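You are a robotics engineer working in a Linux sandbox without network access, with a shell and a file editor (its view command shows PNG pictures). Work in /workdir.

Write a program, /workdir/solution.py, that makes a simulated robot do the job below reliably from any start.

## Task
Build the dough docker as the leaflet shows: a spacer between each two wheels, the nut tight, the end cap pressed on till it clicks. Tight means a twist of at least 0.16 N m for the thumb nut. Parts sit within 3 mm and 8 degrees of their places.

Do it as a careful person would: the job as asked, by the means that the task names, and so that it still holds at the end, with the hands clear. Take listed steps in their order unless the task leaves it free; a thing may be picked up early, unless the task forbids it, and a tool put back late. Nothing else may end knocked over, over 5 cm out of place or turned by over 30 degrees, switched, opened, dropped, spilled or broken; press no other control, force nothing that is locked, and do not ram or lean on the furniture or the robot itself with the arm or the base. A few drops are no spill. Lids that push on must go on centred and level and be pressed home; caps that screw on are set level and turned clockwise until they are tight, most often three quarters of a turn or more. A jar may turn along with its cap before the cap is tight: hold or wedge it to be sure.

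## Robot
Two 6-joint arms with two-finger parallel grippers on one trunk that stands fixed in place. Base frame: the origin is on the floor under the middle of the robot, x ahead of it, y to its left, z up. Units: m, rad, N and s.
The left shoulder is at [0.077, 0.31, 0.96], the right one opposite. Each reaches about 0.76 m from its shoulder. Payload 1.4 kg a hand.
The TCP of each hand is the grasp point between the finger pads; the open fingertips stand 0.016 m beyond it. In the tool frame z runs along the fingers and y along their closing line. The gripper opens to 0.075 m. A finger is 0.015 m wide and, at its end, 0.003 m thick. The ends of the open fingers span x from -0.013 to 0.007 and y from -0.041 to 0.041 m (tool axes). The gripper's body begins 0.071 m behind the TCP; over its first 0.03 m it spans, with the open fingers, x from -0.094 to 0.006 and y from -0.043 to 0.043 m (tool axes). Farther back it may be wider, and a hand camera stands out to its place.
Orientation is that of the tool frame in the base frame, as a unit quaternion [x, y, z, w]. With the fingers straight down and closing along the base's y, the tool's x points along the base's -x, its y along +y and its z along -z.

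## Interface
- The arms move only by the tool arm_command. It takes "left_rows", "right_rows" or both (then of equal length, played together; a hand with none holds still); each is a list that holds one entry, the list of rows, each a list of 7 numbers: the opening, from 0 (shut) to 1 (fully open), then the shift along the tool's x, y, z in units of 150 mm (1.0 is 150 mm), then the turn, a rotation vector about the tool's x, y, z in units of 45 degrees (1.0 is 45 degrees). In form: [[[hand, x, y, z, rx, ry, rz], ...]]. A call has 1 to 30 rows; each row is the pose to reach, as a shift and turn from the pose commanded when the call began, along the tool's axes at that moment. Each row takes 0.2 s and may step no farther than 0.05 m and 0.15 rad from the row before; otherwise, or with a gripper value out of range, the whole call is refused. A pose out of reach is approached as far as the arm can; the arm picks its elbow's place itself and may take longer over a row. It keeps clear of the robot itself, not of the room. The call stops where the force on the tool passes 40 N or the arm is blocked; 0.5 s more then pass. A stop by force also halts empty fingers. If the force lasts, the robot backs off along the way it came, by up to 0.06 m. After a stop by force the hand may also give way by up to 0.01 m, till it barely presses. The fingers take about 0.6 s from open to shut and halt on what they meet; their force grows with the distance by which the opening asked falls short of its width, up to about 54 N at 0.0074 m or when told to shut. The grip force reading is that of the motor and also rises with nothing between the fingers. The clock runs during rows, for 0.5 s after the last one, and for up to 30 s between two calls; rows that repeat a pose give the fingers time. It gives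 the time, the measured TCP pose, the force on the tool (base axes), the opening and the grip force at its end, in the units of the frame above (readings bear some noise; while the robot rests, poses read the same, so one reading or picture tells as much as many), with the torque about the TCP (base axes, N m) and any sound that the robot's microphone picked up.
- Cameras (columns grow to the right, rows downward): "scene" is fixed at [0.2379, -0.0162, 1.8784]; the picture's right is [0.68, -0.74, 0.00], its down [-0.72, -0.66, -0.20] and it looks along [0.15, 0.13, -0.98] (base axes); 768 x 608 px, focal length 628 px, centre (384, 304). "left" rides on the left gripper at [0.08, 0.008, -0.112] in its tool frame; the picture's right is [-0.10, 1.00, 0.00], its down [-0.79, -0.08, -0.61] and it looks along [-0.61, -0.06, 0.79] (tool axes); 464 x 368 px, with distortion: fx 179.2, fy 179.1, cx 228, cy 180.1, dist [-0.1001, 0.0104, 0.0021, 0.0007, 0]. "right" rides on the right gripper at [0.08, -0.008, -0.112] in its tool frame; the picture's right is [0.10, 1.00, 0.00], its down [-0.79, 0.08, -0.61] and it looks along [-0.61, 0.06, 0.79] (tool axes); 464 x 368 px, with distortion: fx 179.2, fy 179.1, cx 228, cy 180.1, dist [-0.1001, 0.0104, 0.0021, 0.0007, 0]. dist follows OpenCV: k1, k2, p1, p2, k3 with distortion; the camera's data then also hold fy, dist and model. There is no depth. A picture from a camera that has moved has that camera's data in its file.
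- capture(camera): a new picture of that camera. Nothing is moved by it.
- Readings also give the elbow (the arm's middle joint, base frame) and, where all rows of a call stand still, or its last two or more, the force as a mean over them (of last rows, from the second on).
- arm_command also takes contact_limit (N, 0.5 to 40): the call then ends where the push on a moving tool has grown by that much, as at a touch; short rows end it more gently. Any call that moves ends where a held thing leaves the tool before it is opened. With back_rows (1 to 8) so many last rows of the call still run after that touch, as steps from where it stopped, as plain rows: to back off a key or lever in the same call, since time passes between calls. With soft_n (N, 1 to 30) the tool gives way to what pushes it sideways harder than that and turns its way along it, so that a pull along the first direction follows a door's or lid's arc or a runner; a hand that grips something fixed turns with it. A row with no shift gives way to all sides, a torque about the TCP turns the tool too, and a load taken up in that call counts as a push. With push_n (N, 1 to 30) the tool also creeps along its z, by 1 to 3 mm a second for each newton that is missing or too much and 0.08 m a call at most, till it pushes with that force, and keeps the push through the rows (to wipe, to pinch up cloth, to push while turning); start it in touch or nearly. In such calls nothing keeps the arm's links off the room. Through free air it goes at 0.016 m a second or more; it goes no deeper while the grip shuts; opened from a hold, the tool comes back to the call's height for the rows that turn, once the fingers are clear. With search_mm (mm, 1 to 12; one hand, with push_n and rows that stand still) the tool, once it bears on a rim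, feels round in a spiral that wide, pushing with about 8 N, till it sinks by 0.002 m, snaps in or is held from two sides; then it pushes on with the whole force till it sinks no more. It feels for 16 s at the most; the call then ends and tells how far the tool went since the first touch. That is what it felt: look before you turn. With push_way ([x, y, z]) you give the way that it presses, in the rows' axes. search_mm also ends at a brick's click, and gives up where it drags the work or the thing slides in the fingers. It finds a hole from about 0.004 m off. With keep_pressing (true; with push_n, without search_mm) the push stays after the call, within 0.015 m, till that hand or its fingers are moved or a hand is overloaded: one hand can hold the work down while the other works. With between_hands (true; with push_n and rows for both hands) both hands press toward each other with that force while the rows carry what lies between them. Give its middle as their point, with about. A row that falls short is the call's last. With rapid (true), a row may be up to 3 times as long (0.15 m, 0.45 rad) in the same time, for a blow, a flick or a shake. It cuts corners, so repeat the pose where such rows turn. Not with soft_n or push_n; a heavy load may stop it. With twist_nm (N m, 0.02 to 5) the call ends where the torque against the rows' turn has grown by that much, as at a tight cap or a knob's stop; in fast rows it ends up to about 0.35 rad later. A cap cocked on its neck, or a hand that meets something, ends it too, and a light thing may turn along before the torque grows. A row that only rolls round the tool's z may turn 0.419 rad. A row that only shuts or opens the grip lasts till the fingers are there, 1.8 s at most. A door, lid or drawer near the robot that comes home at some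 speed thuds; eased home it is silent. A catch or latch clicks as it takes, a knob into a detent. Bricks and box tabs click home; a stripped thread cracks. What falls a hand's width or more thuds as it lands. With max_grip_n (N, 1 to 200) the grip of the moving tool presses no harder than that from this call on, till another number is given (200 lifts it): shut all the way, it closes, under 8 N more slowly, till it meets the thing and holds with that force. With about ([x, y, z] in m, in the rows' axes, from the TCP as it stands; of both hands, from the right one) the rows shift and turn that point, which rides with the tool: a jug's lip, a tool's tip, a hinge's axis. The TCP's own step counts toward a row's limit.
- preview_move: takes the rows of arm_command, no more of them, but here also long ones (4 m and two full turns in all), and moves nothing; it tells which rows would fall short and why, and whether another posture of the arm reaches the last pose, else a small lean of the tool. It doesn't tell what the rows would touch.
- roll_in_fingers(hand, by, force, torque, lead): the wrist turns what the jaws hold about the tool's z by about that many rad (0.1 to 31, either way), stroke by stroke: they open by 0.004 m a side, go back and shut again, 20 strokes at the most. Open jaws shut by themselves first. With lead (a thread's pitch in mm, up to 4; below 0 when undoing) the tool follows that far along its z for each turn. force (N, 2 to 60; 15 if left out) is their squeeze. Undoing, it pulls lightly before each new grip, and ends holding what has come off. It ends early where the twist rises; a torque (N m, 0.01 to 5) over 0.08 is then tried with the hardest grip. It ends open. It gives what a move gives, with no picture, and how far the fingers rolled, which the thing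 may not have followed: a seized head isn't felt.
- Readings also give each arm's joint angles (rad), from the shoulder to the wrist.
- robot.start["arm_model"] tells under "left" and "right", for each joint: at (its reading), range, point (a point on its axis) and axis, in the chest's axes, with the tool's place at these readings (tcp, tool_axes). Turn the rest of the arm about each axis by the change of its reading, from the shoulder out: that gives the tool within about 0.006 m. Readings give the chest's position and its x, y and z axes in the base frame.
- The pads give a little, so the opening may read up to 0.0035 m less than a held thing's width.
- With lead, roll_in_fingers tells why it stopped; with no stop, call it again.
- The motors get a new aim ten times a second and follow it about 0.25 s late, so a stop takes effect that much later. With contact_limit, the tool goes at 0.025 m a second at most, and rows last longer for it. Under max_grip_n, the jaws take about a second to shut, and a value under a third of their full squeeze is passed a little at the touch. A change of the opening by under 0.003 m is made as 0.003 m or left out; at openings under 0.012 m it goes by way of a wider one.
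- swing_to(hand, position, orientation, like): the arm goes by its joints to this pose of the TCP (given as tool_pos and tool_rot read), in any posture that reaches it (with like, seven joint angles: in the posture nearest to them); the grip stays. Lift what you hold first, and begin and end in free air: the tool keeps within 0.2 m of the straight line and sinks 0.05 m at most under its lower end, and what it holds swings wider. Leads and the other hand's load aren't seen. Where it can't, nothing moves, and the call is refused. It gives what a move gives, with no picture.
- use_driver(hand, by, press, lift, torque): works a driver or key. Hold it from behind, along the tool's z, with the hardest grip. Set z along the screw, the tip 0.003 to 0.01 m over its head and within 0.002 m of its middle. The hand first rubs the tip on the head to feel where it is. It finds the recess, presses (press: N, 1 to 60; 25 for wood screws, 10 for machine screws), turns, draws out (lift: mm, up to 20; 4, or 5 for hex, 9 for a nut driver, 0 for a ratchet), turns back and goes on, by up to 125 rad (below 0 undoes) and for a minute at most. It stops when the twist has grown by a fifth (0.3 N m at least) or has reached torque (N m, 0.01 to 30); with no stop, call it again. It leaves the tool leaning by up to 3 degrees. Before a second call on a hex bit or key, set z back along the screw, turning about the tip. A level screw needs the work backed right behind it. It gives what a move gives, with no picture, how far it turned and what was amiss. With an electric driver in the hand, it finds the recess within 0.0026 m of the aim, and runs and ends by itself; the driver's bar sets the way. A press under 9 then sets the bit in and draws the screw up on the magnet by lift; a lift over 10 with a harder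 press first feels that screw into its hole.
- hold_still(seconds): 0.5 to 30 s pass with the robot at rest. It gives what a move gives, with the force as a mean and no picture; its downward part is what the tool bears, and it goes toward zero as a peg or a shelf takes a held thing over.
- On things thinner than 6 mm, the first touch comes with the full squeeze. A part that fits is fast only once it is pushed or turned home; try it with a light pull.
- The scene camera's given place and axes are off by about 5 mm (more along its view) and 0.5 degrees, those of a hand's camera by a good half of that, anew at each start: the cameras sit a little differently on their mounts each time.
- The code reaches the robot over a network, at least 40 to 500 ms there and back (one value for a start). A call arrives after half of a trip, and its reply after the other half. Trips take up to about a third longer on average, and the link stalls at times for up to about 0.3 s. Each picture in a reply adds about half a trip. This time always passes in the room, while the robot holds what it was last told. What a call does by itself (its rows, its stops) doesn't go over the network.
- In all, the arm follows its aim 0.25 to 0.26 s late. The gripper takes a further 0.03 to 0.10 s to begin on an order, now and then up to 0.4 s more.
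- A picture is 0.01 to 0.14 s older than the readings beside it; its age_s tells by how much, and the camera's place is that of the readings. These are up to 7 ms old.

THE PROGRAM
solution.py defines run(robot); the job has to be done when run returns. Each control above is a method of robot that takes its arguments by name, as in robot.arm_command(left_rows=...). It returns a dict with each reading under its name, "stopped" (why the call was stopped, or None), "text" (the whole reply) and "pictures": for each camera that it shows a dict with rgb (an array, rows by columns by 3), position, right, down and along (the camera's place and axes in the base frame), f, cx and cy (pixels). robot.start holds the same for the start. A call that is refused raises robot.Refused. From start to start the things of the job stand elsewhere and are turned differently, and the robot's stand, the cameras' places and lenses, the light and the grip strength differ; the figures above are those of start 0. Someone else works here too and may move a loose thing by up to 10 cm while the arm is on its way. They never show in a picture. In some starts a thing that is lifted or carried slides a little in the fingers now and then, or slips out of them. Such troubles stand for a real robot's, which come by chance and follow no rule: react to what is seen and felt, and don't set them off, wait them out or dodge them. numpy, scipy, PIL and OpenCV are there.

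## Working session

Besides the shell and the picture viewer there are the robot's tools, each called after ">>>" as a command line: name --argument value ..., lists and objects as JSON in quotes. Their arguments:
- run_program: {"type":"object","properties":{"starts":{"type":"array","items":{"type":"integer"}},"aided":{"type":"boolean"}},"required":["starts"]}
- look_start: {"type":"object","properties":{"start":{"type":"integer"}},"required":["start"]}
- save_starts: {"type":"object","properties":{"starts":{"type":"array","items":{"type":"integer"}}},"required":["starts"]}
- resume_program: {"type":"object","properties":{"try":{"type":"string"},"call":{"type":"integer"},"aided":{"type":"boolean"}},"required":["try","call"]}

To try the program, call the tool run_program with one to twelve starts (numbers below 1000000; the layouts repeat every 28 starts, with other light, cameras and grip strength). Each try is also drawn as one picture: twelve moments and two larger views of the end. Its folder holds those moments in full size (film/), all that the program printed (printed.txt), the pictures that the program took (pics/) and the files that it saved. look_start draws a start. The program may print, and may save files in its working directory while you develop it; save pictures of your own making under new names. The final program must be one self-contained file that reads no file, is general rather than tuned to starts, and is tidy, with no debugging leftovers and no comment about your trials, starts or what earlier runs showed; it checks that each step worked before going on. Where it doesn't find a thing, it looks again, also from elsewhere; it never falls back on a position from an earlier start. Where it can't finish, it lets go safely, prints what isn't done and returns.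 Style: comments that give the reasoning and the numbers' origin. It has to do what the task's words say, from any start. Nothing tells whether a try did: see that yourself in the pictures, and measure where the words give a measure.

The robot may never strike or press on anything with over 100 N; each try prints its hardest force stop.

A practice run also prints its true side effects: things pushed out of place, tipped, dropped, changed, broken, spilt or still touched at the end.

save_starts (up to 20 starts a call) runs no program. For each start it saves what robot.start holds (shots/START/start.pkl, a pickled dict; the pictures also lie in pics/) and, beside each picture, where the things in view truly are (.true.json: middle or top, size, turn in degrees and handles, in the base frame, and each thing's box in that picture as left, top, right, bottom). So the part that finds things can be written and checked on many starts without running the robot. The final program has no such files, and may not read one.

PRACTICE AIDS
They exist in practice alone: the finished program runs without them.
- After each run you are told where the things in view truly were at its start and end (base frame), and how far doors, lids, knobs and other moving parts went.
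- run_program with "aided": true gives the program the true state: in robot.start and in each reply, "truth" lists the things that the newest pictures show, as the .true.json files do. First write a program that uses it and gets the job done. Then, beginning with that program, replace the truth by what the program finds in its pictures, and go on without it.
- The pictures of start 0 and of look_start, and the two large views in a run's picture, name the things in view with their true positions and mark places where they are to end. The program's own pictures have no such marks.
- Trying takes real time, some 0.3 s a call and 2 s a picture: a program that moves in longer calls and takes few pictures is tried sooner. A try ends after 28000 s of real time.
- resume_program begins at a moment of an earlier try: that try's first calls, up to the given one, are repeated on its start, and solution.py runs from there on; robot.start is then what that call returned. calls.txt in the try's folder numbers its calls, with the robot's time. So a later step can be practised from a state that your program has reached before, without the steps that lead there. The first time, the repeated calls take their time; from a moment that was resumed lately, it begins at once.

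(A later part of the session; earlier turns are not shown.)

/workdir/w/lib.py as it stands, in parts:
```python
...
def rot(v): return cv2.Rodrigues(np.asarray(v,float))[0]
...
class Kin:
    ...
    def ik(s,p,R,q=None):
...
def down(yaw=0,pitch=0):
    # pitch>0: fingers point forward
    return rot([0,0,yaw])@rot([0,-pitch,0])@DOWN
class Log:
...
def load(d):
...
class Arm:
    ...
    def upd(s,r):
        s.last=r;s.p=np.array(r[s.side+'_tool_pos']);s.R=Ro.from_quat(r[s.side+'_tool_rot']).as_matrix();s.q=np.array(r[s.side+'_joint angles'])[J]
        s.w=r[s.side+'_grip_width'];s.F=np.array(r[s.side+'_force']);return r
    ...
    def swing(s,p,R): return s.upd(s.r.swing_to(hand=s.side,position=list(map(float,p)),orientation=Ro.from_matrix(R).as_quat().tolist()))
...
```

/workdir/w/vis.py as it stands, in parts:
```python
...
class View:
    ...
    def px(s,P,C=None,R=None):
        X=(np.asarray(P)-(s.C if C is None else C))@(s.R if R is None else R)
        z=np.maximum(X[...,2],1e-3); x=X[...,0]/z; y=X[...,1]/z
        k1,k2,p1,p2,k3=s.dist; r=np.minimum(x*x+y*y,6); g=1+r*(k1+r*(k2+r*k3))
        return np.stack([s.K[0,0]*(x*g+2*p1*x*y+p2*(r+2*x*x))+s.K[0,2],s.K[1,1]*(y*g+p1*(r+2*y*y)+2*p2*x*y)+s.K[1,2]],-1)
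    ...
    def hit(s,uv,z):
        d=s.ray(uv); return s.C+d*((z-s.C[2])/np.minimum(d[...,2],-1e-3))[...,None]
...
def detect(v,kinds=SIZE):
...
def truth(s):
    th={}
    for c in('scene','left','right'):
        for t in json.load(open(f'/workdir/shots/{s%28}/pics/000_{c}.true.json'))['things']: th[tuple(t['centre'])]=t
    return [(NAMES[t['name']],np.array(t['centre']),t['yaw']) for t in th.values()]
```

View /workdir/w/v.jpg

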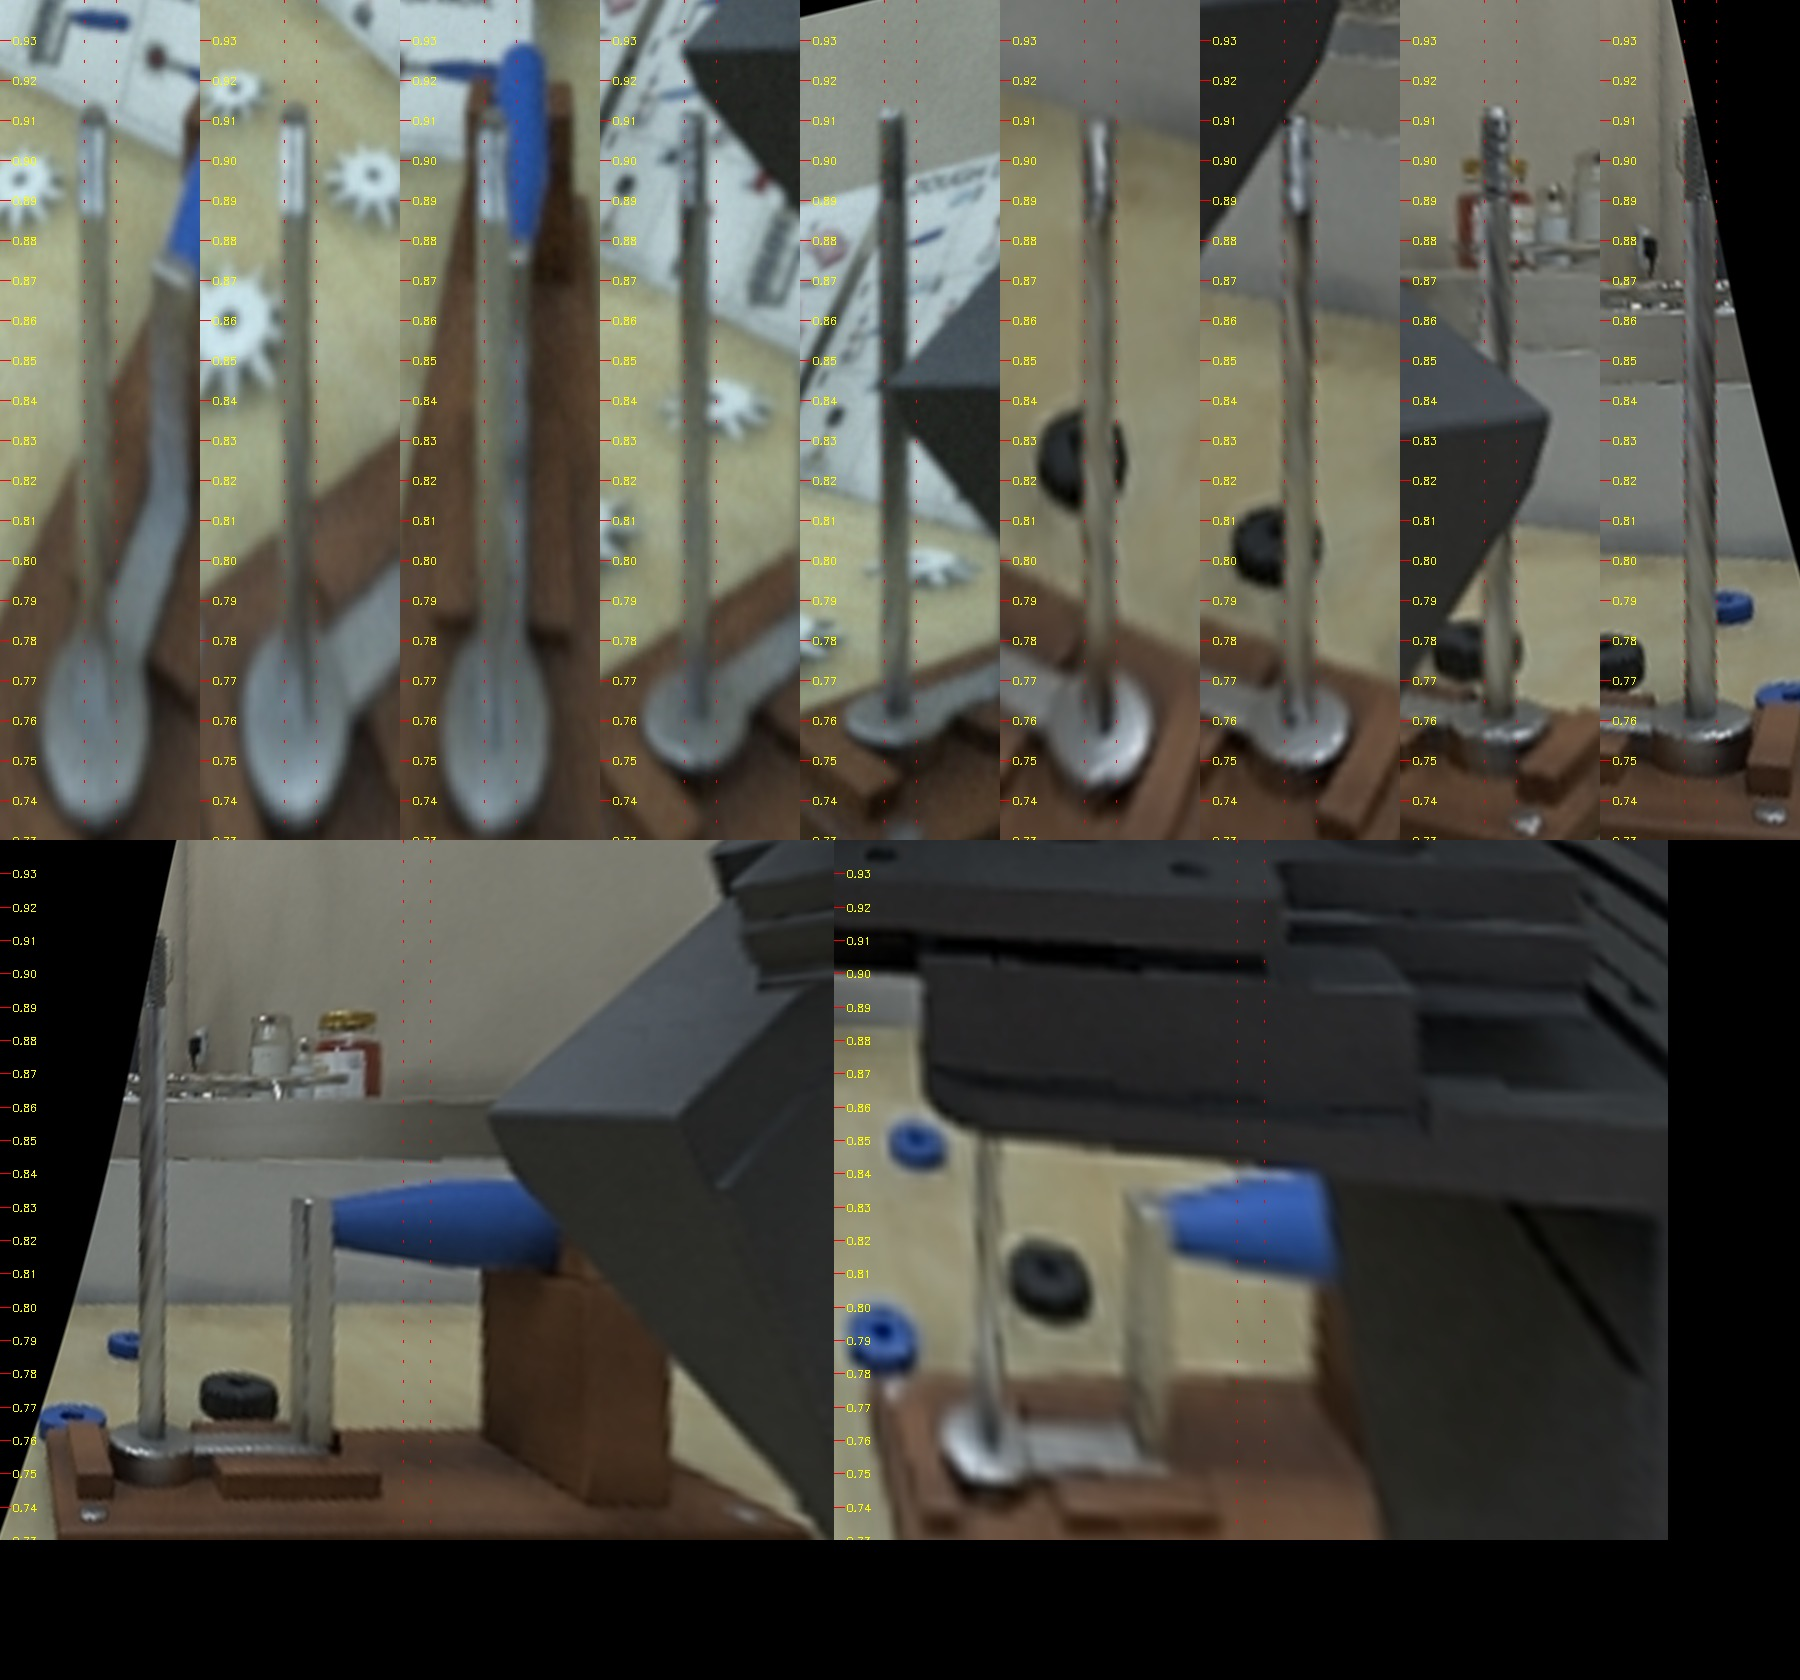

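```bash
cd /workdir/w; cat > t7.py <<'E'
from vis import *
def find_jig(v):
    best=None
    n,lab,st,ce=cv2.connectedComponentsWithStats((v.alpha['spacer']>0.5).astype('u1'))
    for i in range(1,n):
        if st[i,4]<60: continue
        yy,xx=np.nonzero(lab==i); P=v.hit(np.c_[xx,yy],0.825)[:,:2]; c=P.mean(0)
        w,E=np.linalg.eigh(np.cov(P.T))
        if not 0.02<np.sqrt(w[1])<0.04: continue
        for sg in(1,-1):
            a=E[:,1]*sg; o=c-0.113*a; b=np.array([-a[1],a[0]])
            Q=np.array([[*(o+x*a+y*b),0.75] for x in np.linspace(-0.025,0.155,12) for y in(-0.026,0.026)])
            uv=v.px(Q).astype('f4'); sc=cv2.remap(v.alpha['jig'],uv[None,:,0],uv[None,:,1],1).mean()
            if best is None or sc>best[0]: best=(sc,o,np.arctan2(a[1],a[0]),np.sqrt(w))
    return best
if __name__=='__main__':
  out={}
  for s in range(28):
    d=pickle.load(open(f'../shots/{s}/start.pkl','rb'))
    v=View(d['pictures']['scene']); j=find_jig(v); D=detect(v); T=truth(s)
    off=np.median([min((p[:2]-x['X'][:2] for k,p,_ in T if k==x['kind']),key=np.linalg.norm) for x in D if x['kind']!='cap'],0)
    o=j[1]+off; parts=[(k,p) for k,p,_ in T]+[('cap',x['X']+[*off,0]) for x in D if x['kind']=='cap']
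    out[s]=(o,j[2],parts)
    bl,br=np.array([0.06,0.3]),np.array([0.06,-0.3])
    far=sorted([(round(float(min(np.linalg.norm(p[:2]-bl),np.linalg.norm(p[:2]-br))),3),k) for k,p in parts])
    Rj=rot([0,0,j[2]])[:2,:2]; loc=np.array([(p[:2]-o)@Rj for k,p in parts])
    print(s,'sc %.2f'%j[0],o.round(3),'yaw %.0f'%np.degrees(j[2]),'rL %.3f rR %.3f'%(np.linalg.norm(o-bl),np.linalg.norm(o-br)),far[-3:],far[0],loc.min(0).round(2),loc.max(0).round(2))
  pickle.dump(out,open('layouts.pkl','wb'))
  d=pickle.load(open(f'../shots/0/start.pkl','rb')); k=Kin(d,'right')
  for z in (0.93,0.745):
   for r in (0.42,0.46,0.5,0.54,0.58,0.62,0.66,0.7):
    row=[]
    for th in (-10,0,10,20,25,30,35,40,45,50,55):
        ok=[dy for dy in range(-120,121,10) if (lambda o:o[1]<1e-4 and o[2].min()>0.02)(k.ik(np.array([0.06+r,-0.3,z]),down(np.radians(dy),np.radians(th)),[0,0.9,1.0,1,1.57,-np.radians(dy)]))]
        ok=[o for o in ok if o>=0]
        row.append('%d:%s'%(th,'%d..%d'%(min(ok),max(ok)) if ok else '-'))
    print(z,r,*row)
E
python3 t7.py
```

```text
0 sc 0.88 [ 0.521 -0.   ] yaw 1 rL 0.551 rR 0.550 [(0.594, 'cap'), (0.598, 'wheel'), (0.672, 'nut')] (0.341, 'wheel') [-0.18 -0.24] [0.18 0.28]
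1 sc 0.64 [ 0.421 -0.1  ] yaw -0 rL 0.539 rR 0.413 [(0.485, 'wheel'), (0.537, 'cap'), (0.553, 'wheel')] (0.224, 'spacer') [-0.15 -0.22] [0.16 0.26]
2 sc 0.61 [0.471 0.048] yaw 0 rL 0.482 rR 0.539 [(0.581, 'spacer'), (0.609, 'cap'), (0.646, 'nut')] (0.271, 'wheel') [-0.16 -0.23] [0.18 0.27]
3 sc 0.60 [0.443 0.368] yaw 45 rL 0.389 rR 0.770 [(0.539, 'nut'), (0.54, 'bush'), (0.549, 'cap')] (0.176, 'wheel') [-0.16 -0.22] [0.14 0.24]
4 sc 0.90 [0.52  0.047] yaw 1 rL 0.525 rR 0.576 [(0.573, 'nut'), (0.588, 'wheel'), (0.622, 'spacer')] (0.315, 'wheel') [-0.15 -0.23] [0.13 0.22]
5 sc 0.74 [ 0.47 -0.05] yaw -0 rL 0.539 rR 0.480 [(0.51, 'wheel'), (0.541, 'nut'), (0.582, 'wheel')] (0.282, 'wheel') [-0.15 -0.23] [0.13 0.25]
6 sc 0.50 [0.47 0.1 ] yaw -0 rL 0.457 rR 0.573 [(0.548, 'wheel'), (0.628, 'nut'), (0.726, 'bush')] (0.273, 'wheel') [-0.17 -0.17] [0.26 0.25]
7 sc 0.71 [ 0.521 -0.051] yaw -1 rL 0.580 rR 0.524 [(0.553, 'wheel'), (0.579, 'nut'), (0.631, 'wheel')] (0.325, 'wheel') [-0.17 -0.24] [0.12 0.22]
8 sc 0.93 [0.472 0.002] yaw -4 rL 0.508 rR 0.511 [(0.524, 'bush'), (0.561, 'wheel'), (0.575, 'nut')] (0.272, 'spacer') [-0.15 -0.23] [0.12 0.23]
9 sc 0.89 [0.467 0.157] yaw -4 rL 0.432 rR 0.612 [(0.569, 'nut'), (0.576, 'bush'), (0.654, 'cap')] (0.271, 'wheel') [-0.16 -0.2 ] [0.18 0.21]
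10 sc 0.89 [0.47  0.007] yaw -4 rL 0.504 rR 0.512 [(0.533, 'nut'), (0.541, 'wheel'), (0.57, 'wheel')] (0.273, 'wheel') [-0.17 -0.24] [0.13 0.24]
11 sc 0.62 [0.472 0.048] yaw 0 rL 0.483 rR 0.539 [(0.543, 'spacer'), (0.547, 'wheel'), (0.643, 'cap')] (0.268, 'wheel') [-0.14 -0.23] [0.19 0.23]
12 sc 0.79 [0.47  0.048] yaw -0 rL 0.481 rR 0.538 [(0.56, 'spacer'), (0.565, 'cap'), (0.567, 'wheel')] (0.276, 'wheel') [-0.14 -0.24] [0.14 0.24]
13 sc 0.69 [ 0.469 -0.002] yaw 1 rL 0.509 rR 0.506 [(0.554, 'nut'), (0.564, 'wheel'), (0.635, 'cap')] (0.253, 'bush') [-0.18 -0.24] [0.18 0.23]
14 sc 0.59 [0.471 0.099] yaw 0 rL 0.458 rR 0.573 [(0.547, 'wheel'), (0.577, 'cap'), (0.595, 'nut')] (0.305, 'wheel') [-0.17 -0.23] [0.13 0.3 ]
15 sc 0.63 [0.522 0.   ] yaw -0 rL 0.550 rR 0.551 [(0.575, 'cap'), (0.605, 'wheel'), (0.683, 'bush')] (0.316, 'wheel') [-0.18 -0.24] [0.21 0.24]
16 sc 0.91 [0.469 0.048] yaw -0 rL 0.481 rR 0.537 [(0.548, 'wheel'), (0.622, 'nut'), (0.686, 'cap')] (0.271, 'wheel') [-0.16 -0.19] [0.22 0.26]
17 sc 0.77 [0.521 0.048] yaw 0 rL 0.525 rR 0.577 [(0.586, 'cap'), (0.588, 'wheel'), (0.674, 'nut')] (0.374, 'wheel') [-0.18 -0.24] [0.15 0.29]
18 sc 0.90 [ 0.521 -0.05 ] yaw 1 rL 0.579 rR 0.525 [(0.553, 'wheel'), (0.617, 'wheel'), (0.666, 'nut')] (0.331, 'wheel') [-0.15 -0.24] [0.19 0.22]
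19 sc 0.89 [ 0.52  -0.002] yaw 0 rL 0.551 rR 0.548 [(0.586, 'nut'), (0.625, 'wheel'), (0.634, 'cap')] (0.331, 'spacer') [-0.19 -0.19] [0.16 0.24]
20 sc 0.73 [ 0.469 -0.053] yaw 0 rL 0.540 rR 0.478 [(0.566, 'wheel'), (0.573, 'cap'), (0.573, 'wheel')] (0.305, 'spacer') [-0.14 -0.21] [0.15 0.28]
21 sc 0.89 [0.468 0.001] yaw -2 rL 0.506 rR 0.507 [(0.538, 'nut'), (0.586, 'wheel'), (0.592, 'cap')] (0.27, 'bush') [-0.15 -0.26] [0.16 0.26]
22 sc 0.85 [0.523 0.005] yaw -6 rL 0.549 rR 0.554 [(0.531, 'wheel'), (0.558, 'nut'), (0.613, 'wheel')] (0.327, 'wheel') [-0.17 -0.25] [0.11 0.23]
23 sc 0.60 [ 0.522 -0.   ] yaw -1 rL 0.551 rR 0.551 [(0.593, 'wheel'), (0.595, 'wheel'), (0.653, 'bush')] (0.33, 'wheel') [-0.17 -0.24] [0.19 0.21]
24 sc 0.90 [0.47  0.002] yaw -2 rL 0.507 rR 0.510 [(0.514, 'wheel'), (0.591, 'wheel'), (0.64, 'nut')] (0.288, 'wheel') [-0.15 -0.22] [0.2  0.26]
25 sc 0.87 [0.468 0.008] yaw -5 rL 0.502 rR 0.511 [(0.527, 'bush'), (0.56, 'wheel'), (0.583, 'nut')] (0.28, 'spacer') [-0.15 -0.23] [0.14 0.29]
26 sc 0.68 [ 0.47  -0.001] yaw -1 rL 0.509 rR 0.508 [(0.567, 'wheel'), (0.576, 'cap'), (0.612, 'bush')] (0.28, 'wheel') [-0.16 -0.2 ] [0.17 0.22]
27 sc 0.89 [ 0.466 -0.043] yaw -4 rL 0.531 rR 0.480 [(0.532, 'spacer'), (0.538, 'cap'), (0.576, 'wheel')] (0.278, 'bush') [-0.15 -0.23] [0.13 0.26]
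0.93 0.42 -10:70..120 0:0..120 10:0..110 20:0..110 25:0..100 30:0..100 35:0..90 40:0..90 45:0..90 50:0..80 55:0..80
0.93 0.46 -10:90..120 0:80..120 10:0..110 20:0..90 25:0..90 30:0..80 35:0..80 40:0..80 45:0..80 50:0..80 55:0..80
0.93 0.5 -10:110..120 0:- 10:- 20:0..60 25:0..70 30:0..70 35:0..70 40:0..70 45:0..70 50:0..70 55:0..70
0.93 0.54 -10:- 0:- 10:- 20:- 25:0..30 30:0..50 35:0..60 40:0..60 45:0..60 50:0..70 55:0..70
0.93 0.58 -10:- 0:- 10:- 20:- 25:- 30:- 35:0..30 40:0..40 45:0..50 50:0..50 55:0..60
0.93 0.62 -10:- 0:- 10:- 20:- 25:- 30:- 35:- 40:0..10 45:0..30 50:0..40 55:0..40
0.93 0.66 -10:- 0:- 10:- 20:- 25:- 30:- 35:- 40:- 45:- 50:0..10 55:0..30
0.93 0.7 -10:- 0:- 10:- 20:- 25:- 30:- 35:- 40:- 45:- 50:- 55:-
0.745 0.42 -10:0..120 0:0..120 10:0..110 20:0..110 25:0..110 30:0..100 35:0..100 40:0..100 45:0..90 50:0..90 55:0..90
0.745 0.46 -10:30..120 0:0..120 10:0..110 20:0..110 25:0..110 30:0..100 35:0..100 40:0..100 45:0..90 50:0..90 55:0..90
0.745 0.5 -10:70..120 0:40..120 10:0..110 20:0..110 25:0..110 30:0..100 35:0..100 40:0..90 45:0..90 50:0..90 55:0..90
0.745 0.54 -10:100..120 0:100..120 10:- 20:0..80 25:0..80 30:0..80 35:0..80 40:0..80 45:0..80 50:0..80 55:0..80
0.745 0.58 -10:- 0:- 10:- 20:- 25:0..40 30:0..50 35:0..60 40:0..60 45:0..60 50:0..60 55:0..70
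0.745 0.62 -10:- 0:- 10:- 20:- 25:- 30:- 35:0..30 40:0..40 45:0..50 50:0..50 55:0..50
0.745 0.66 -10:- 0:- 10:- 20:- 25:- 30:- 35:- 40:- 45:0..20 50:0..30 55:0..40
0.745 0.7 -10:- 0:- 10:- 20:- 25:- 30:- 35:- 40:- 45:- 50:- 55:0..10
```

```bash
cd /workdir; cat > solution.py <<'E'
import sys; sys.path.insert(0,'/workdir/w')
from lib import *
def run(robot):
    robot=Log(robot)
    a=Arm(robot,'left')
    p=np.array([0.5,0.2,0.98]); R=down(-0.22,np.radians(32))
    a.swing(p,R)
    def step(ds,lab=''):
        nonlocal p
        rows=[[1,*(R.T@np.array(d)/0.15),0,0,0] for d in ds]
        p=p+ds[-1]
        r=a.upd(robot.arm_command(left_rows=[np.array(rows).tolist()]))
        qc=a.k.ik(p,R,a.q)[0]; qm=a.k.ik(a.p,a.R,a.q)[0]
        print(lab,(np.array(ds[-1])*1000).round(1),'err',((a.p-p)*1000).round(1),'dq',((qm-qc)*1000).round(1),a.F,r['t'])
    step([[0,0,0]])
    for ax in range(3):
        e=np.eye(3)[ax]
        for d in [1]*6+[-1]*8: step([e*d*0.001])
        step([e*0.01,e*0.02],'big'); step([-e*0.01,-e*0.02],'big')
    for k in range(3):
        step([np.array([0.02,-0.02,0.02])*(-1)**k],'big')
        step([np.array([1,1,1])*(-1)**i*0.006*(1-i/11) for i in range(12)],'dither')
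        step([np.array([np.cos(i*1.57),np.sin(i*1.57),np.cos(i*1.57+2)])*0.008*(1-i/23) for i in range(24)],'spiral')
E
```

```text
(no output)
```

>>> run_program --starts '[0,5]'

```text
start 0: the program ran to its end; ended at 76 s after 59 calls; force stops 0; side effects: none; picture: runs/005_start0/film.png
truly, at the start (base frame, m): brass bush middle [0.339, -0.032, 0.744], turned -137.0 degrees; pin wheel middle [0.634, 0.134, 0.744], turned -91.0 degrees; blue spacer middle [0.531, -0.176, 0.744], turned -79.0 degrees; pin wheel middle [0.55, 0.184, 0.744], turned -46.0 degrees; blue spacer middle [0.462, -0.049, 0.744], turned 0.0 degrees; pin wheel middle [0.55, 0.094, 0.744], turned -24.0 degrees; blue spacer middle [0.51, -0.095, 0.744], turned -166.0 degrees; pin wheel middle [0.507, 0.28, 0.744], turned -24.0 degrees; blue spacer middle [0.414, -0.036, 0.744], turned 158.0 degrees; pin wheel middle [0.465, 0.119, 0.744], turned 20.0 degrees; blue spacer middle [0.419, -0.237, 0.744], turned 42.0 degrees; pin wheel middle [0.388, 0.205, 0.744], turned 67.0 degrees; blue spacer middle [0.469, -0.217, 0.744], turned 69.0 degrees; pin wheel middle [0.358, 0.078, 0.744], turned 65.0 degrees; brass bush middle [0.477, 0.021, 0.744], turned -34.0 degrees; thumb nut middle [0.7, -0.095, 0.746], turned 125.0 degrees
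truly, at the end (base frame, m): brass bush middle [0.339, -0.032, 0.744], turned -137.0 degrees; pin wheel middle [0.634, 0.134, 0.744], turned -91.0 degrees; blue spacer middle [0.531, -0.176, 0.744], turned -79.0 degrees; pin wheel middle [0.55, 0.184, 0.744], turned -46.0 degrees; blue spacer middle [0.462, -0.049, 0.744], turned 0.0 degrees; pin wheel middle [0.55, 0.094, 0.744], turned -24.0 degrees; blue spacer middle [0.51, -0.095, 0.744], turned -166.0 degrees; pin wheel middle [0.507, 0.28, 0.744], turned -24.0 degrees; blue spacer middle [0.414, -0.036, 0.744], turned 158.0 degrees; pin wheel middle [0.465, 0.119, 0.744], turned 20.0 degrees; blue spacer middle [0.419, -0.237, 0.744], turned 42.0 degrees; pin wheel middle [0.388, 0.205, 0.744], turned 67.0 degrees; blue spacer middle [0.469, -0.217, 0.744], turned 69.0 degrees; pin wheel middle [0.358, 0.078, 0.744], turned 65.0 degrees; brass bush middle [0.477, 0.021, 0.744], turned -34.0 degrees; thumb nut middle [0.7, -0.095, 0.746], turned 125.0 degrees
3.7  5.6 -2.4 -1.2  5.6  7.4] [ 2.4 -1.5  0.1] 31.1
big [ -0. -20.  -0.] err [-0.1  0.5  1.5] dq [-1.5 -7.   5.8 -5.6 -1.9 -2.3] [-4.5  1.5 -2.7] 32.2
 [0. 0. 1.] err [-0.2  0.4  0.6] dq [-2.1 -7.5 10.1 -9.6 -4.1 -2.2] [-2.1  1.9 -0.8] 33.1
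 [0. 0. 1.] err [-0.4  0.3  1.3] dq [-1.7 -8.2  8.3 -7.1 -3.9 -1.9] [ 1.1  0.8 -1.3] 34.0
 [0. 0. 1.] err [-0.6  0.5  0.7] dq [-2.1 -9.1 11.9 -9.8 -4.1 -2.2] [-1.9  1.2 -1.6] 34.9
 [0. 0. 1.] err [0.2 1.  0.8] dq [-3.7 -6.   7.2 -7.7 -4.4 -1.5] [ 3.5 -1.4  0.7] 35.8
 [0. 0. 1.] err [-0.3  0.5 -0.2] dq [-2.3 -5.8 10.1 -8.9 -4.4 -2.2] [-2.   0.4 -1.1] 36.7
 [0. 0. 1.] err [-0.1  0.7  0.4] dq [-3.  -5.2  7.  -6.3 -4.7 -2.7] [ 3.  -0.8 -0.1] 37.6
 [-0. -0. -1.] err [-0.1  0.5  1.2] dq [-2.5 -4.9  3.5 -3.  -4.5 -2.3] [-0.5  1.3  0.2] 38.5
 [-0. -0. -1.] err [0.  0.5 2.2] dq [-2.5 -4.5 -1.1  1.1 -4.5 -2.3] [1.  1.  0.5] 39.4
 [-0. -0. -1.] err [0.  0.3 2.4] dq [-2.  -4.3 -2.1  1.9 -4.2 -1.9] [1.3 0.8 0. ] 40.3
 [-0. -0. -1.] err [0.2 0.3 3.2] dq [-2.  -5.8 -2.4  1.3 -4.1 -2.2] [ 5.5 -0.9  2.1] 41.3
 [-0. -0. -1.] err [0.  0.4 2.6] dq [-2.3 -4.4 -2.7  2.7 -4.4 -2.1] [1.1 0.2 1.8] 42.2
 [-0. -0. -1.] err [-0.2  0.4  2.7] dq [-2.2 -5.2 -2.1  2.8 -4.3 -2. ] [ 1.2 -0.4  1.1] 43.2
 [-0. -0. -1.] err [-0.2  0.5  2.8] dq [-2.4 -5.4 -2.3  3.2 -4.4 -2.2] [0.2 0.5 0.6] 44.0
 [-0. -0. -1.] err [ 0.2 -0.3  2.4] dq [-0.6 -5.3  0.1 -1.7 -3.3 -0.9] [1.7 1.  0.9] 45.0
big [ 0.  0. 20.] err [-0.2 -0.2  0.5] dq [-0.6 -7.1 10.1 -9.9 -3.3 -1. ] [-3.1  1.2 -4.8] 46.1
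big [ -0.  -0. -20.] err [ 0.4 -0.1  3.8] dq [ -1.3  -2.6 -10.    8.1  -3.8  -1.3] [1.  0.4 1.2] 47.2
big [ 20. -20.  20.] err [-1.   0.8  0.3] dq [-2.4 -9.8 14.6 -9.4 -4.3 -2.3] [-7.2  2.7 -4.1] 48.2
dither [-0. -0. -0.] err [-0.1  0.1 -0.8] dq [-0.1  1.3  0.5  0.3  1.   2.9] [-1.4 -0.4 -0.3] 51.3
spiral [-0. -0.  0.] err [-0.7  0.4 -1.5] dq [-1.2 -2.1  8.4 -4.3 -2.   0.6] [-0.3  0.  -0.8] 56.8
big [-20.  20. -20.] err [ 1.1 -1.7 -1.6] dq [ 3.7  7.9 -5.1 -0.7  3.1  6.1] [ 6.8 -1.7  3. ] 57.7
dither [-0. -0. -0.] err [-0.5 -1.   0.2] dq [ 2.3 -4.9  7.3 -6.6 -0.   1.2] [ 4.  -0.1  0.3] 60.8
spiral [-0. -0.  0.] err [-0.6  0.1 -0.8] dq [-0.5 -2.3  6.2 -3.9 -1.4  1.1] [-0.2  0.  -0.9] 66.3
big [ 20. -20.  20.] err [-1.2  1.2  0.2] dq [ -2.2 -12.8  20.  -13.4  -2.   -2.8] [-8.   3.6 -3.1] 67.3
dither [-0. -0. -0.] err [-0.1 -0.1 -0.7] dq [-0.2 -3.2  8.2 -7.5 -0.9  1.1] [-0.4  0.6 -0.5] 70.4
spiral [-0. -0.  0.] err [ 0.3 -0.1 -0.6] dq [ 0.4 -1.1  4.7 -5.8  1.3  1. ] [ 0.  -0.6  0.1] 75.9

start 5: the program ran to its end; ended at 66 s after 59 calls; force stops 0; side effects: none; picture: runs/005_start5/film.png
truly, at the start (base frame, m): brass bush middle [0.467, -0.257, 0.744], turned 164.0 degrees; pin wheel middle [0.598, 0.079, 0.744], turned -61.0 degrees; blue spacer middle [0.525, -0.205, 0.744], turned -53.0 degrees; pin wheel middle [0.505, 0.154, 0.744], turned -29.0 degrees; blue spacer middle [0.412, -0.086, 0.744], turned -62.0 degrees; pin wheel middle [0.505, 0.05, 0.744], turned -13.0 degrees; blue spacer middle [0.512, -0.256, 0.744], turned -18.0 degrees; pin wheel middle [0.416, 0.201, 0.744], turned 7.0 degrees; blue spacer middle [0.409, -0.185, 0.744], turned 6.0 degrees; pin wheel middle [0.415, 0.069, 0.744], turned 20.0 degrees;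 blue spacer middle [0.361, -0.272, 0.744], turned 35.0 degrees; pin wheel middle [0.318, 0.186, 0.744], turned -74.0 degrees; blue spacer middle [0.349, -0.206, 0.744], turned 47.0 degrees; pin wheel middle [0.327, -0.077, 0.744], turned 71.0 degrees; brass bush middle [0.405, -0.28, 0.744], turned 79.0 degrees; thumb nut middle [0.576, -0.136, 0.746], turned 17.0 degrees
truly, at the end (base frame, m): brass bush middle [0.467, -0.257, 0.744], turned 164.0 degrees; pin wheel middle [0.598, 0.079, 0.744], turned -61.0 degrees; blue spacer middle [0.525, -0.205, 0.744], turned -53.0 degrees; pin wheel middle [0.505, 0.154, 0.744], turned -29.0 degrees; blue spacer middle [0.412, -0.086, 0.744], turned -62.0 degrees; pin wheel middle [0.505, 0.05, 0.744], turned -13.0 degrees; blue spacer middle [0.512, -0.256, 0.744], turned -18.0 degrees; pin wheel middle [0.416, 0.201, 0.744], turned 7.0 degrees; blue spacer middle [0.409, -0.185, 0.744], turned 6.0 degrees; pin wheel middle [0.415, 0.069, 0.744], turned 20.0 degrees; blue spacer middle [0.361, -0.272, 0.744], turned 35.0 degrees; pin wheel middle [0.318, 0.186, 0.744], turned -74.0 degrees; blue spacer middle [0.349, -0.206, 0.744], turned 47.0 degrees; pin wheel middle [0.327, -0.077, 0.744], turned 71.0 degrees; brass bush middle [0.405, -0.28, 0.744], turned 79.0 degrees; thumb nut middle [0.576, -0.136, 0.746], turned 17.0 degrees
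3.7  7.5 -6.9  6.1  6.8  5.2] [-2.9 -1.  -0.2] 25.7
big [ -0. -20.  -0.] err [-1.2  1.4  0.1] dq [-3.5 -4.1  4.4  1.7 -3.7 -3.3] [-3.6  1.7 -1.5] 26.7
 [0. 0. 1.] err [-0.9  0.6  0.3] dq [-1.5 -6.2  8.  -4.1 -2.3 -1.9] [-2.7  0.7 -1.1] 27.4
 [0. 0. 1.] err [-0.2  0.6  0.8] dq [-1.8 -5.2  5.3 -4.4 -2.2 -2.2] [-3.2  1.5 -2.1] 28.2
 [0. 0. 1.] err [0.4 1.1 1. ] dq [-3.2 -5.1  5.1 -6.3 -2.2 -1.6] [ 2.5 -1.   1.2] 28.9
 [0. 0. 1.] err [0.1 0.4 0.5] dq [-1.5 -3.8  4.7 -5.1 -2.  -2. ] [-1.6 -0.6 -1.1] 29.6
 [0. 0. 1.] err [ 0.   0.5 -0.3] dq [-1.7 -4.4  8.6 -8.5 -2.1 -2.1] [-2.1  0.9 -1.3] 30.4
 [0. 0. 1.] err [ 0.   0.3 -0.4] dq [-1.2 -4.2  8.8 -8.8 -1.9 -1.7] [-1.5  0.9 -1.7] 31.1
 [-0. -0. -1.] err [0.  0.3 0.6] dq [-1.2 -4.1  4.7 -4.8 -1.9 -1.7] [-1.1 -0.1 -0.5] 31.9
 [-0. -0. -1.] err [0.  0.2 1.5] dq [-0.9 -4.   1.  -1.2 -1.7 -1.5] [ 0.5 -0.3  0.6] 32.6
 [-0. -0. -1.] err [0.  0.2 2.5] dq [-0.9 -4.  -3.   2.7 -1.7 -1.5] [0.2 0.5 0.8] 33.4
 [-0. -0. -1.] err [-0.1  0.   1.9] dq [-0.5 -2.5 -3.3  3.4 -1.7 -1.1] [-3.2  1.8 -0.9] 34.1
 [-0. -0. -1.] err [-0.2  0.4  2.4] dq [-1.4 -3.3 -4.2  5.2 -2.2 -1.9] [ 1.1 -0.7  1.7] 34.8
 [-0. -0. -1.] err [-0.6  0.4  2.4] dq [-1.2 -4.9 -2.1  4.7 -2.1 -1.7] [1.3 0.  0.3] 35.6
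 [-0. -0. -1.] err [ 0.  -0.1  3.1] dq [-0.2 -3.8 -5.6  5.2 -1.3 -0.9] [ 5.2 -1.8  3.2] 36.3
 [-0. -0. -1.] err [-0.5  0.5  1.7] dq [-1.6 -2.9 -2.7  5.1 -2.5 -1.9] [ 0.7 -0.6  0.4] 37.1
big [ 0.  0. 20.] err [0.2 0.  0.2] dq [-0.6 -3.2  5.1 -6.1 -1.5 -1.2] [-3.3  0.8 -2. ] 38.0
big [ -0.  -0. -20.] err [-0.6  0.1  1.7] dq [-0.5 -2.9 -2.7  5.1 -2.  -1.1] [ 2.2 -0.1  1. ] 39.0
big [ 20. -20.  20.] err [-0.8  1.4  0.8] dq [-3.2 -7.2  8.1 -3.4 -3.1 -3.4] [-7.   1.2 -3. ] 39.7
dither [-0. -0. -0.] err [ 0.1 -0.2 -0.2] dq [ 0.5  2.8 -4.1  3.4  0.8  1.5] [ 0.6 -1.1  1.8] 42.7
spiral [-0. -0.  0.] err [ 0.  -0.1 -0.1] dq [ 0.3  2.3 -3.8  3.6  0.7  1.4] [ 0.8 -0.8  1.5] 48.0
big [-20.  20. -20.] err [ 0.9 -0.6 -0.8] dq [  1.7  10.2 -13.    9.5   3.6   4.3] [ 5.9 -2.9  1.5] 48.8
dither [-0. -0. -0.] err [ 0.1 -0.2 -0.1] dq [ 0.6  2.5 -3.8  3.4  0.9  1.5] [-0.1  0.9 -0.3] 51.7
spiral [-0. -0.  0.] err [ 0.6  0.5 -0.2] dq [-2.2  1.9 -1.7 -0.2 -1.7  1.6] [-5.   1.1 -2.7] 57.0
big [ 20. -20.  20.] err [-0.3  0.7  1.2] dq [-1.7 -6.1  5.6 -3.9 -1.5 -0.4] [-7.4  3.5 -3.5] 57.8
dither [-0. -0. -0.] err [-0.1 -0.3  0. ] dq [ 0.8  2.2 -3.9  4.   1.   1.8] [ 0.1  0.4 -0.6] 60.8
spiral [-0. -0.  0.] err [ 0.  -0.3 -0.3] dq [ 0.8  2.5 -3.2  2.9  0.9  1.7] [0.9 0.6 0.8] 66.1
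```

```bash
cd /workdir; ls runs; cat runs/*5_start0/printed.txt; tail -26 runs/*_start5/printed.txt
```

```text
003_start0
004_start1
005_start0
005_start5
 [0 0 0] err [-1.7 -0.4  1.3] dq [ 0.5 -8.6  7.3 -1.2 -3.7 -1.6] [-2.9  0.8 -0.5] 2.2
 [1. 0. 0.] err [-2.7 -0.4  1.3] dq [  1.1 -12.5  12.6  -2.6  -3.4  -1.1] [-2.5  0.7 -0.1] 3.2
 [1. 0. 0.] err [-2.5 -0.6 -0.5] dq [ 2.1 -7.9 12.1 -2.7 -1.4 -0.7] [-1.8  0.3 -0.8] 4.1
 [1. 0. 0.] err [-2.2 -0.7 -0.3] dq [ 2.3 -8.4 12.7 -4.7 -1.1 -0.6] [-3.1 -0.4 -0.6] 5.0
 [1. 0. 0.] err [-2.3 -0.4 -0.4] dq [ 1.6 -9.  14.  -5.4 -1.4 -1.2] [-3.7  0.5 -0.7] 5.9
 [1. 0. 0.] err [-0.8 -0.8  0.4] dq [ 1.8 -4.6  5.5 -3.2 -1.1 -1. ] [-8.1  0.8 -3.9] 6.8
 [1. 0. 0.] err [-1.8 -1.   0.6] dq [  2.1 -10.3  13.3  -7.4  -2.6  -0.3] [-2.4 -0.6 -1.5] 7.7
 [-1. -0. -0.] err [-0.8 -1.   0.6] dq [ 1.5 -6.3  7.9 -6.  -2.9 -0.8] [-1.9 -0.4  0.1] 8.6
 [-1. -0. -0.] err [ 0.2 -0.9  0.7] dq [ 1.6 -2.3  1.9 -3.8 -0.4  0.6] [-0.4 -0.2  0. ] 9.5
 [-1. -0. -0.] err [ 0.9 -1.1  0.7] dq [ 0.9  0.5 -1.9 -3.  -3.3 -1.3] [ 2.  -0.8  0.3] 10.4
 [-1. -0. -0.] err [ 0.2 -1.1 -1.4] dq [ 1.8  3.2  0.6 -2.3 -1.5 -0.9] [ 4.4 -1.1  1.4] 11.3
 [-1. -0. -0.] err [ 1.3 -1.  -1.6] dq [ 1.   7.4 -4.3 -1.6 -1.9 -1.6] [ 2.8 -1.6  1.2] 12.2
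 [-1. -0. -0.] err [ 0.6 -0.7 -1.3] dq [ 0.6  4.9 -2.2 -0.6 -2.1 -1.7] [-0.6  0.1  1.5] 13.2
 [-1. -0. -0.] err [ 0.9 -0.9 -1.7] dq [ 0.8  8.  -5.5  1.5 -2.2 -1.5] [ 6.7 -2.2  1.4] 14.1
 [-1. -0. -0.] err [ 1.  -0.7 -2.5] dq [ 0.3  8.3 -2.7 -1.6 -2.5 -1.9] [ 7.2 -1.   2.2] 15.0
big [20.  0.  0.] err [-1.1 -0.7  0.2] dq [  2.7  -9.6  14.9 -11.4   2.8   2.9] [-4.8  0.4 -2.1] 16.1
big [-20.  -0.  -0.] err [ 0.4  1.4 -1.7] dq [-4.5  4.  -0.  -0.  -4.4 -4.1] [ 3.4 -0.9  1.2] 17.2
 [0. 1. 0.] err [ 0.3  0.4 -1.9] dq [-2.   4.5  0.1 -0.6 -3.1 -1.9] [3.3 0.2 0.8] 18.1
 [0. 1. 0.] err [ 0.1  0.  -1.6] dq [-0.9  4.  -0.4  0.3 -2.   0.9] [ 1.8 -1.   1.1] 19.0
 [0. 1. 0.] err [ 0.2  0.1 -1.7] dq [-0.3  4.4 -0.6  0.2  0.8  2.8] [ 1.9 -0.8  0.9] 19.9
 [0. 1. 0.] err [ 0.2 -0.9 -1.7] dq [ 2.2  5.3 -1.8  0.5  2.1  4.8] [ 1.9 -0.3  0.5] 20.9
 [0. 1. 0.] err [ 0.3 -1.  -2.5] dq [ 2.3  5.9  0.6 -2.3  1.6  3.1] [ 0.8 -1.   0.1] 21.8
 [0. 1. 0.] err [ 0.4 -1.  -2.5] dq [ 2.3  6.2  0.2 -2.4  2.2  5. ] [ 1.7 -1.5  1.5] 22.7
 [-0. -1. -0.] err [ 0.4 -0.  -2.5] dq [-0.1  5.4  1.3 -2.6  0.9  2.9] [ 1.  -1.1  0.8] 23.6
 [-0. -1. -0.] err [ 0.2  0.3 -1.4] dq [-0.7  2.6  1.3 -1.7  0.2  0.4] [ 1.9 -1.2 -0.1] 24.5
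 [-0. -1. -0.] err [ 0.1  0.3 -1.7] dq [-0.6  2.2  3.  -3.   0.3  0.5] [0.8 0.1 0.7] 25.4
 [-0. -1. -0.] err [-0.1  0.8 -1.6] dq [-1.8  1.   4.2 -3.  -0.3 -0.5] [0.6 0.2 0.5] 26.3
 [-0. -1. -0.] err [-0.2  1.4 -1.8] dq [-3.2  0.   6.3 -4.2 -1.1 -1.7] [ 2.4 -0.1  1.7] 27.2
 [-0. -1. -0.] err [-0.6  0.6 -1.5] dq [-1.9 -1.   6.5 -3.5 -2.8 -1.9] [-0.5  0.   0.3] 28.1
 [-0. -1. -0.] err [ 0.1  1.1 -0.4] dq [-3.3 -2.7  6.  -5.7 -3.2 -3.5] [ 0.1  1.6 -1. ] 29.0
 [-0. -1. -0.] err [-0.2  0.9 -0.4] dq [-3.5 -3.9  7.7 -6.4 -5.2 -3.1] [ 0.1  0.6 -0.4] 29.9
big [ 0. 20.  0.] err [ 0.7 -1.2 -1.5] dq [ 3.7  5.6 -2.4 -1.2  5.6  7.4] [ 2.4 -1.5  0.1] 31.1
big [ -0. -20.  -0.] err [-0.1  0.5  1.5] dq [-1.5 -7.   5.8 -5.6 -1.9 -2.3] [-4.5  1.5 -2.7] 32.2
 [0. 0. 1.] err [-0.2  0.4  0.6] dq [-2.1 -7.5 10.1 -9.6 -4.1 -2.2] [-2.1  1.9 -0.8] 33.1
 [0. 0. 1.] err [-0.4  0.3  1.3] dq [-1.7 -8.2  8.3 -7.1 -3.9 -1.9] [ 1.1  0.8 -1.3] 34.0
 [0. 0. 1.] err [-0.6  0.5  0.7] dq [-2.1 -9.1 11.9 -9.8 -4.1 -2.2] [-1.9  1.2 -1.6] 34.9
 [0. 0. 1.] err [0.2 1.  0.8] dq [-3.7 -6.   7.2 -7.7 -4.4 -1.5] [ 3.5 -1.4  0.7] 35.8
 [0. 0. 1.] err [-0.3  0.5 -0.2] dq [-2.3 -5.8 10.1 -8.9 -4.4 -2.2] [-2.   0.4 -1.1] 36.7
 [0. 0. 1.] err [-0.1  0.7  0.4] dq [-3.  -5.2  7.  -6.3 -4.7 -2.7] [ 3.  -0.8 -0.1] 37.6
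 [-0. -0. -1.] err [-0.1  0.5  1.2] dq [-2.5 -4.9  3.5 -3.  -4.5 -2.3] [-0.5  1.3  0.2] 38.5
 [-0. -0. -1.] err [0.  0.5 2.2] dq [-2.5 -4.5 -1.1  1.1 -4.5 -2.3] [1.  1.  0.5] 39.4
 [-0. -0. -1.] err [0.  0.3 2.4] dq [-2.  -4.3 -2.1  1.9 -4.2 -1.9] [1.3 0.8 0. ] 40.3
 [-0. -0. -1.] err [0.2 0.3 3.2] dq [-2.  -5.8 -2.4  1.3 -4.1 -2.2] [ 5.5 -0.9  2.1] 41.3
 [-0. -0. -1.] err [0.  0.4 2.6] dq [-2.3 -4.4 -2.7  2.7 -4.4 -2.1] [1.1 0.2 1.8] 42.2
 [-0. -0. -1.] err [-0.2  0.4  2.7] dq [-2.2 -5.2 -2.1  2.8 -4.3 -2. ] [ 1.2 -0.4  1.1] 43.2
 [-0. -0. -1.] err [-0.2  0.5  2.8] dq [-2.4 -5.4 -2.3  3.2 -4.4 -2.2] [0.2 0.5 0.6] 44.0
 [-0. -0. -1.] err [ 0.2 -0.3  2.4] dq [-0.6 -5.3  0.1 -1.7 -3.3 -0.9] [1.7 1.  0.9] 45.0
big [ 0.  0. 20.] err [-0.2 -0.2  0.5] dq [-0.6 -7.1 10.1 -9.9 -3.3 -1. ] [-3.1  1.2 -4.8] 46.1
big [ -0.  -0. -20.] err [ 0.4 -0.1  3.8] dq [ -1.3  -2.6 -10.    8.1  -3.8  -1.3] [1.  0.4 1.2] 47.2
big [ 20. -20.  20.] err [-1.   0.8  0.3] dq [-2.4 -9.8 14.6 -9.4 -4.3 -2.3] [-7.2  2.7 -4.1] 48.2
dither [-0. -0. -0.] err [-0.1  0.1 -0.8] dq [-0.1  1.3  0.5  0.3  1.   2.9] [-1.4 -0.4 -0.3] 51.3
spiral [-0. -0.  0.] err [-0.7  0.4 -1.5] dq [-1.2 -2.1  8.4 -4.3 -2.   0.6] [-0.3  0.  -0.8] 56.8
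big [-20.  20. -20.] err [ 1.1 -1.7 -1.6] dq [ 3.7  7.9 -5.1 -0.7  3.1  6.1] [ 6.8 -1.7  3. ] 57.7
dither [-0. -0. -0.] err [-0.5 -1.   0.2] dq [ 2.3 -4.9  7.3 -6.6 -0.   1.2] [ 4.  -0.1  0.3] 60.8
spiral [-0. -0.  0.] err [-0.6  0.1 -0.8] dq [-0.5 -2.3  6.2 -3.9 -1.4  1.1] [-0.2  0.  -0.9] 66.3
big [ 20. -20.  20.] err [-1.2  1.2  0.2] dq [ -2.2 -12.8  20.  -13.4  -2.   -2.8] [-8.   3.6 -3.1] 67.3
dither [-0. -0. -0.] err [-0.1 -0.1 -0.7] dq [-0.2 -3.2  8.2 -7.5 -0.9  1.1] [-0.4  0.6 -0.5] 70.4
spiral [-0. -0.  0.] err [ 0.3 -0.1 -0.6] dq [ 0.4 -1.1  4.7 -5.8  1.3  1. ] [ 0.  -0.6  0.1] 75.9
big [ -0. -20.  -0.] err [-1.2  1.4  0.1] dq [-3.5 -4.1  4.4  1.7 -3.7 -3.3] [-3.6  1.7 -1.5] 26.7
 [0. 0. 1.] err [-0.9  0.6  0.3] dq [-1.5 -6.2  8.  -4.1 -2.3 -1.9] [-2.7  0.7 -1.1] 27.4
 [0. 0. 1.] err [-0.2  0.6  0.8] dq [-1.8 -5.2  5.3 -4.4 -2.2 -2.2] [-3.2  1.5 -2.1] 28.2
 [0. 0. 1.] err [0.4 1.1 1. ] dq [-3.2 -5.1  5.1 -6.3 -2.2 -1.6] [ 2.5 -1.   1.2] 28.9
 [0. 0. 1.] err [0.1 0.4 0.5] dq [-1.5 -3.8  4.7 -5.1 -2.  -2. ] [-1.6 -0.6 -1.1] 29.6
 [0. 0. 1.] err [ 0.   0.5 -0.3] dq [-1.7 -4.4  8.6 -8.5 -2.1 -2.1] [-2.1  0.9 -1.3] 30.4
 [0. 0. 1.] err [ 0.   0.3 -0.4] dq [-1.2 -4.2  8.8 -8.8 -1.9 -1.7] [-1.5  0.9 -1.7] 31.1
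 [-0. -0. -1.] err [0.  0.3 0.6] dq [-1.2 -4.1  4.7 -4.8 -1.9 -1.7] [-1.1 -0.1 -0.5] 31.9
 [-0. -0. -1.] err [0.  0.2 1.5] dq [-0.9 -4.   1.  -1.2 -1.7 -1.5] [ 0.5 -0.3  0.6] 32.6
 [-0. -0. -1.] err [0.  0.2 2.5] dq [-0.9 -4.  -3.   2.7 -1.7 -1.5] [0.2 0.5 0.8] 33.4
 [-0. -0. -1.] err [-0.1  0.   1.9] dq [-0.5 -2.5 -3.3  3.4 -1.7 -1.1] [-3.2  1.8 -0.9] 34.1
 [-0. -0. -1.] err [-0.2  0.4  2.4] dq [-1.4 -3.3 -4.2  5.2 -2.2 -1.9] [ 1.1 -0.7  1.7] 34.8
 [-0. -0. -1.] err [-0.6  0.4  2.4] dq [-1.2 -4.9 -2.1  4.7 -2.1 -1.7] [1.3 0.  0.3] 35.6
 [-0. -0. -1.] err [ 0.  -0.1  3.1] dq [-0.2 -3.8 -5.6  5.2 -1.3 -0.9] [ 5.2 -1.8  3.2] 36.3
 [-0. -0. -1.] err [-0.5  0.5  1.7] dq [-1.6 -2.9 -2.7  5.1 -2.5 -1.9] [ 0.7 -0.6  0.4] 37.1
big [ 0.  0. 20.] err [0.2 0.  0.2] dq [-0.6 -3.2  5.1 -6.1 -1.5 -1.2] [-3.3  0.8 -2. ] 38.0
big [ -0.  -0. -20.] err [-0.6  0.1  1.7] dq [-0.5 -2.9 -2.7  5.1 -2.  -1.1] [ 2.2 -0.1  1. ] 39.0
big [ 20. -20.  20.] err [-0.8  1.4  0.8] dq [-3.2 -7.2  8.1 -3.4 -3.1 -3.4] [-7.   1.2 -3. ] 39.7
dither [-0. -0. -0.] err [ 0.1 -0.2 -0.2] dq [ 0.5  2.8 -4.1  3.4  0.8  1.5] [ 0.6 -1.1  1.8] 42.7
spiral [-0. -0.  0.] err [ 0.  -0.1 -0.1] dq [ 0.3  2.3 -3.8  3.6  0.7  1.4] [ 0.8 -0.8  1.5] 48.0
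big [-20.  20. -20.] err [ 0.9 -0.6 -0.8] dq [  1.7  10.2 -13.    9.5   3.6   4.3] [ 5.9 -2.9  1.5] 48.8
dither [-0. -0. -0.] err [ 0.1 -0.2 -0.1] dq [ 0.6  2.5 -3.8  3.4  0.9  1.5] [-0.1  0.9 -0.3] 51.7
spiral [-0. -0.  0.] err [ 0.6  0.5 -0.2] dq [-2.2  1.9 -1.7 -0.2 -1.7  1.6] [-5.   1.1 -2.7] 57.0
big [ 20. -20.  20.] err [-0.3  0.7  1.2] dq [-1.7 -6.1  5.6 -3.9 -1.5 -0.4] [-7.4  3.5 -3.5] 57.8
dither [-0. -0. -0.] err [-0.1 -0.3  0. ] dq [ 0.8  2.2 -3.9  4.   1.   1.8] [ 0.1  0.4 -0.6] 60.8
spiral [-0. -0.  0.] err [ 0.  -0.3 -0.3] dq [ 0.8  2.5 -3.2  2.9  0.9  1.7] [0.9 0.6 0.8] 66.1
```

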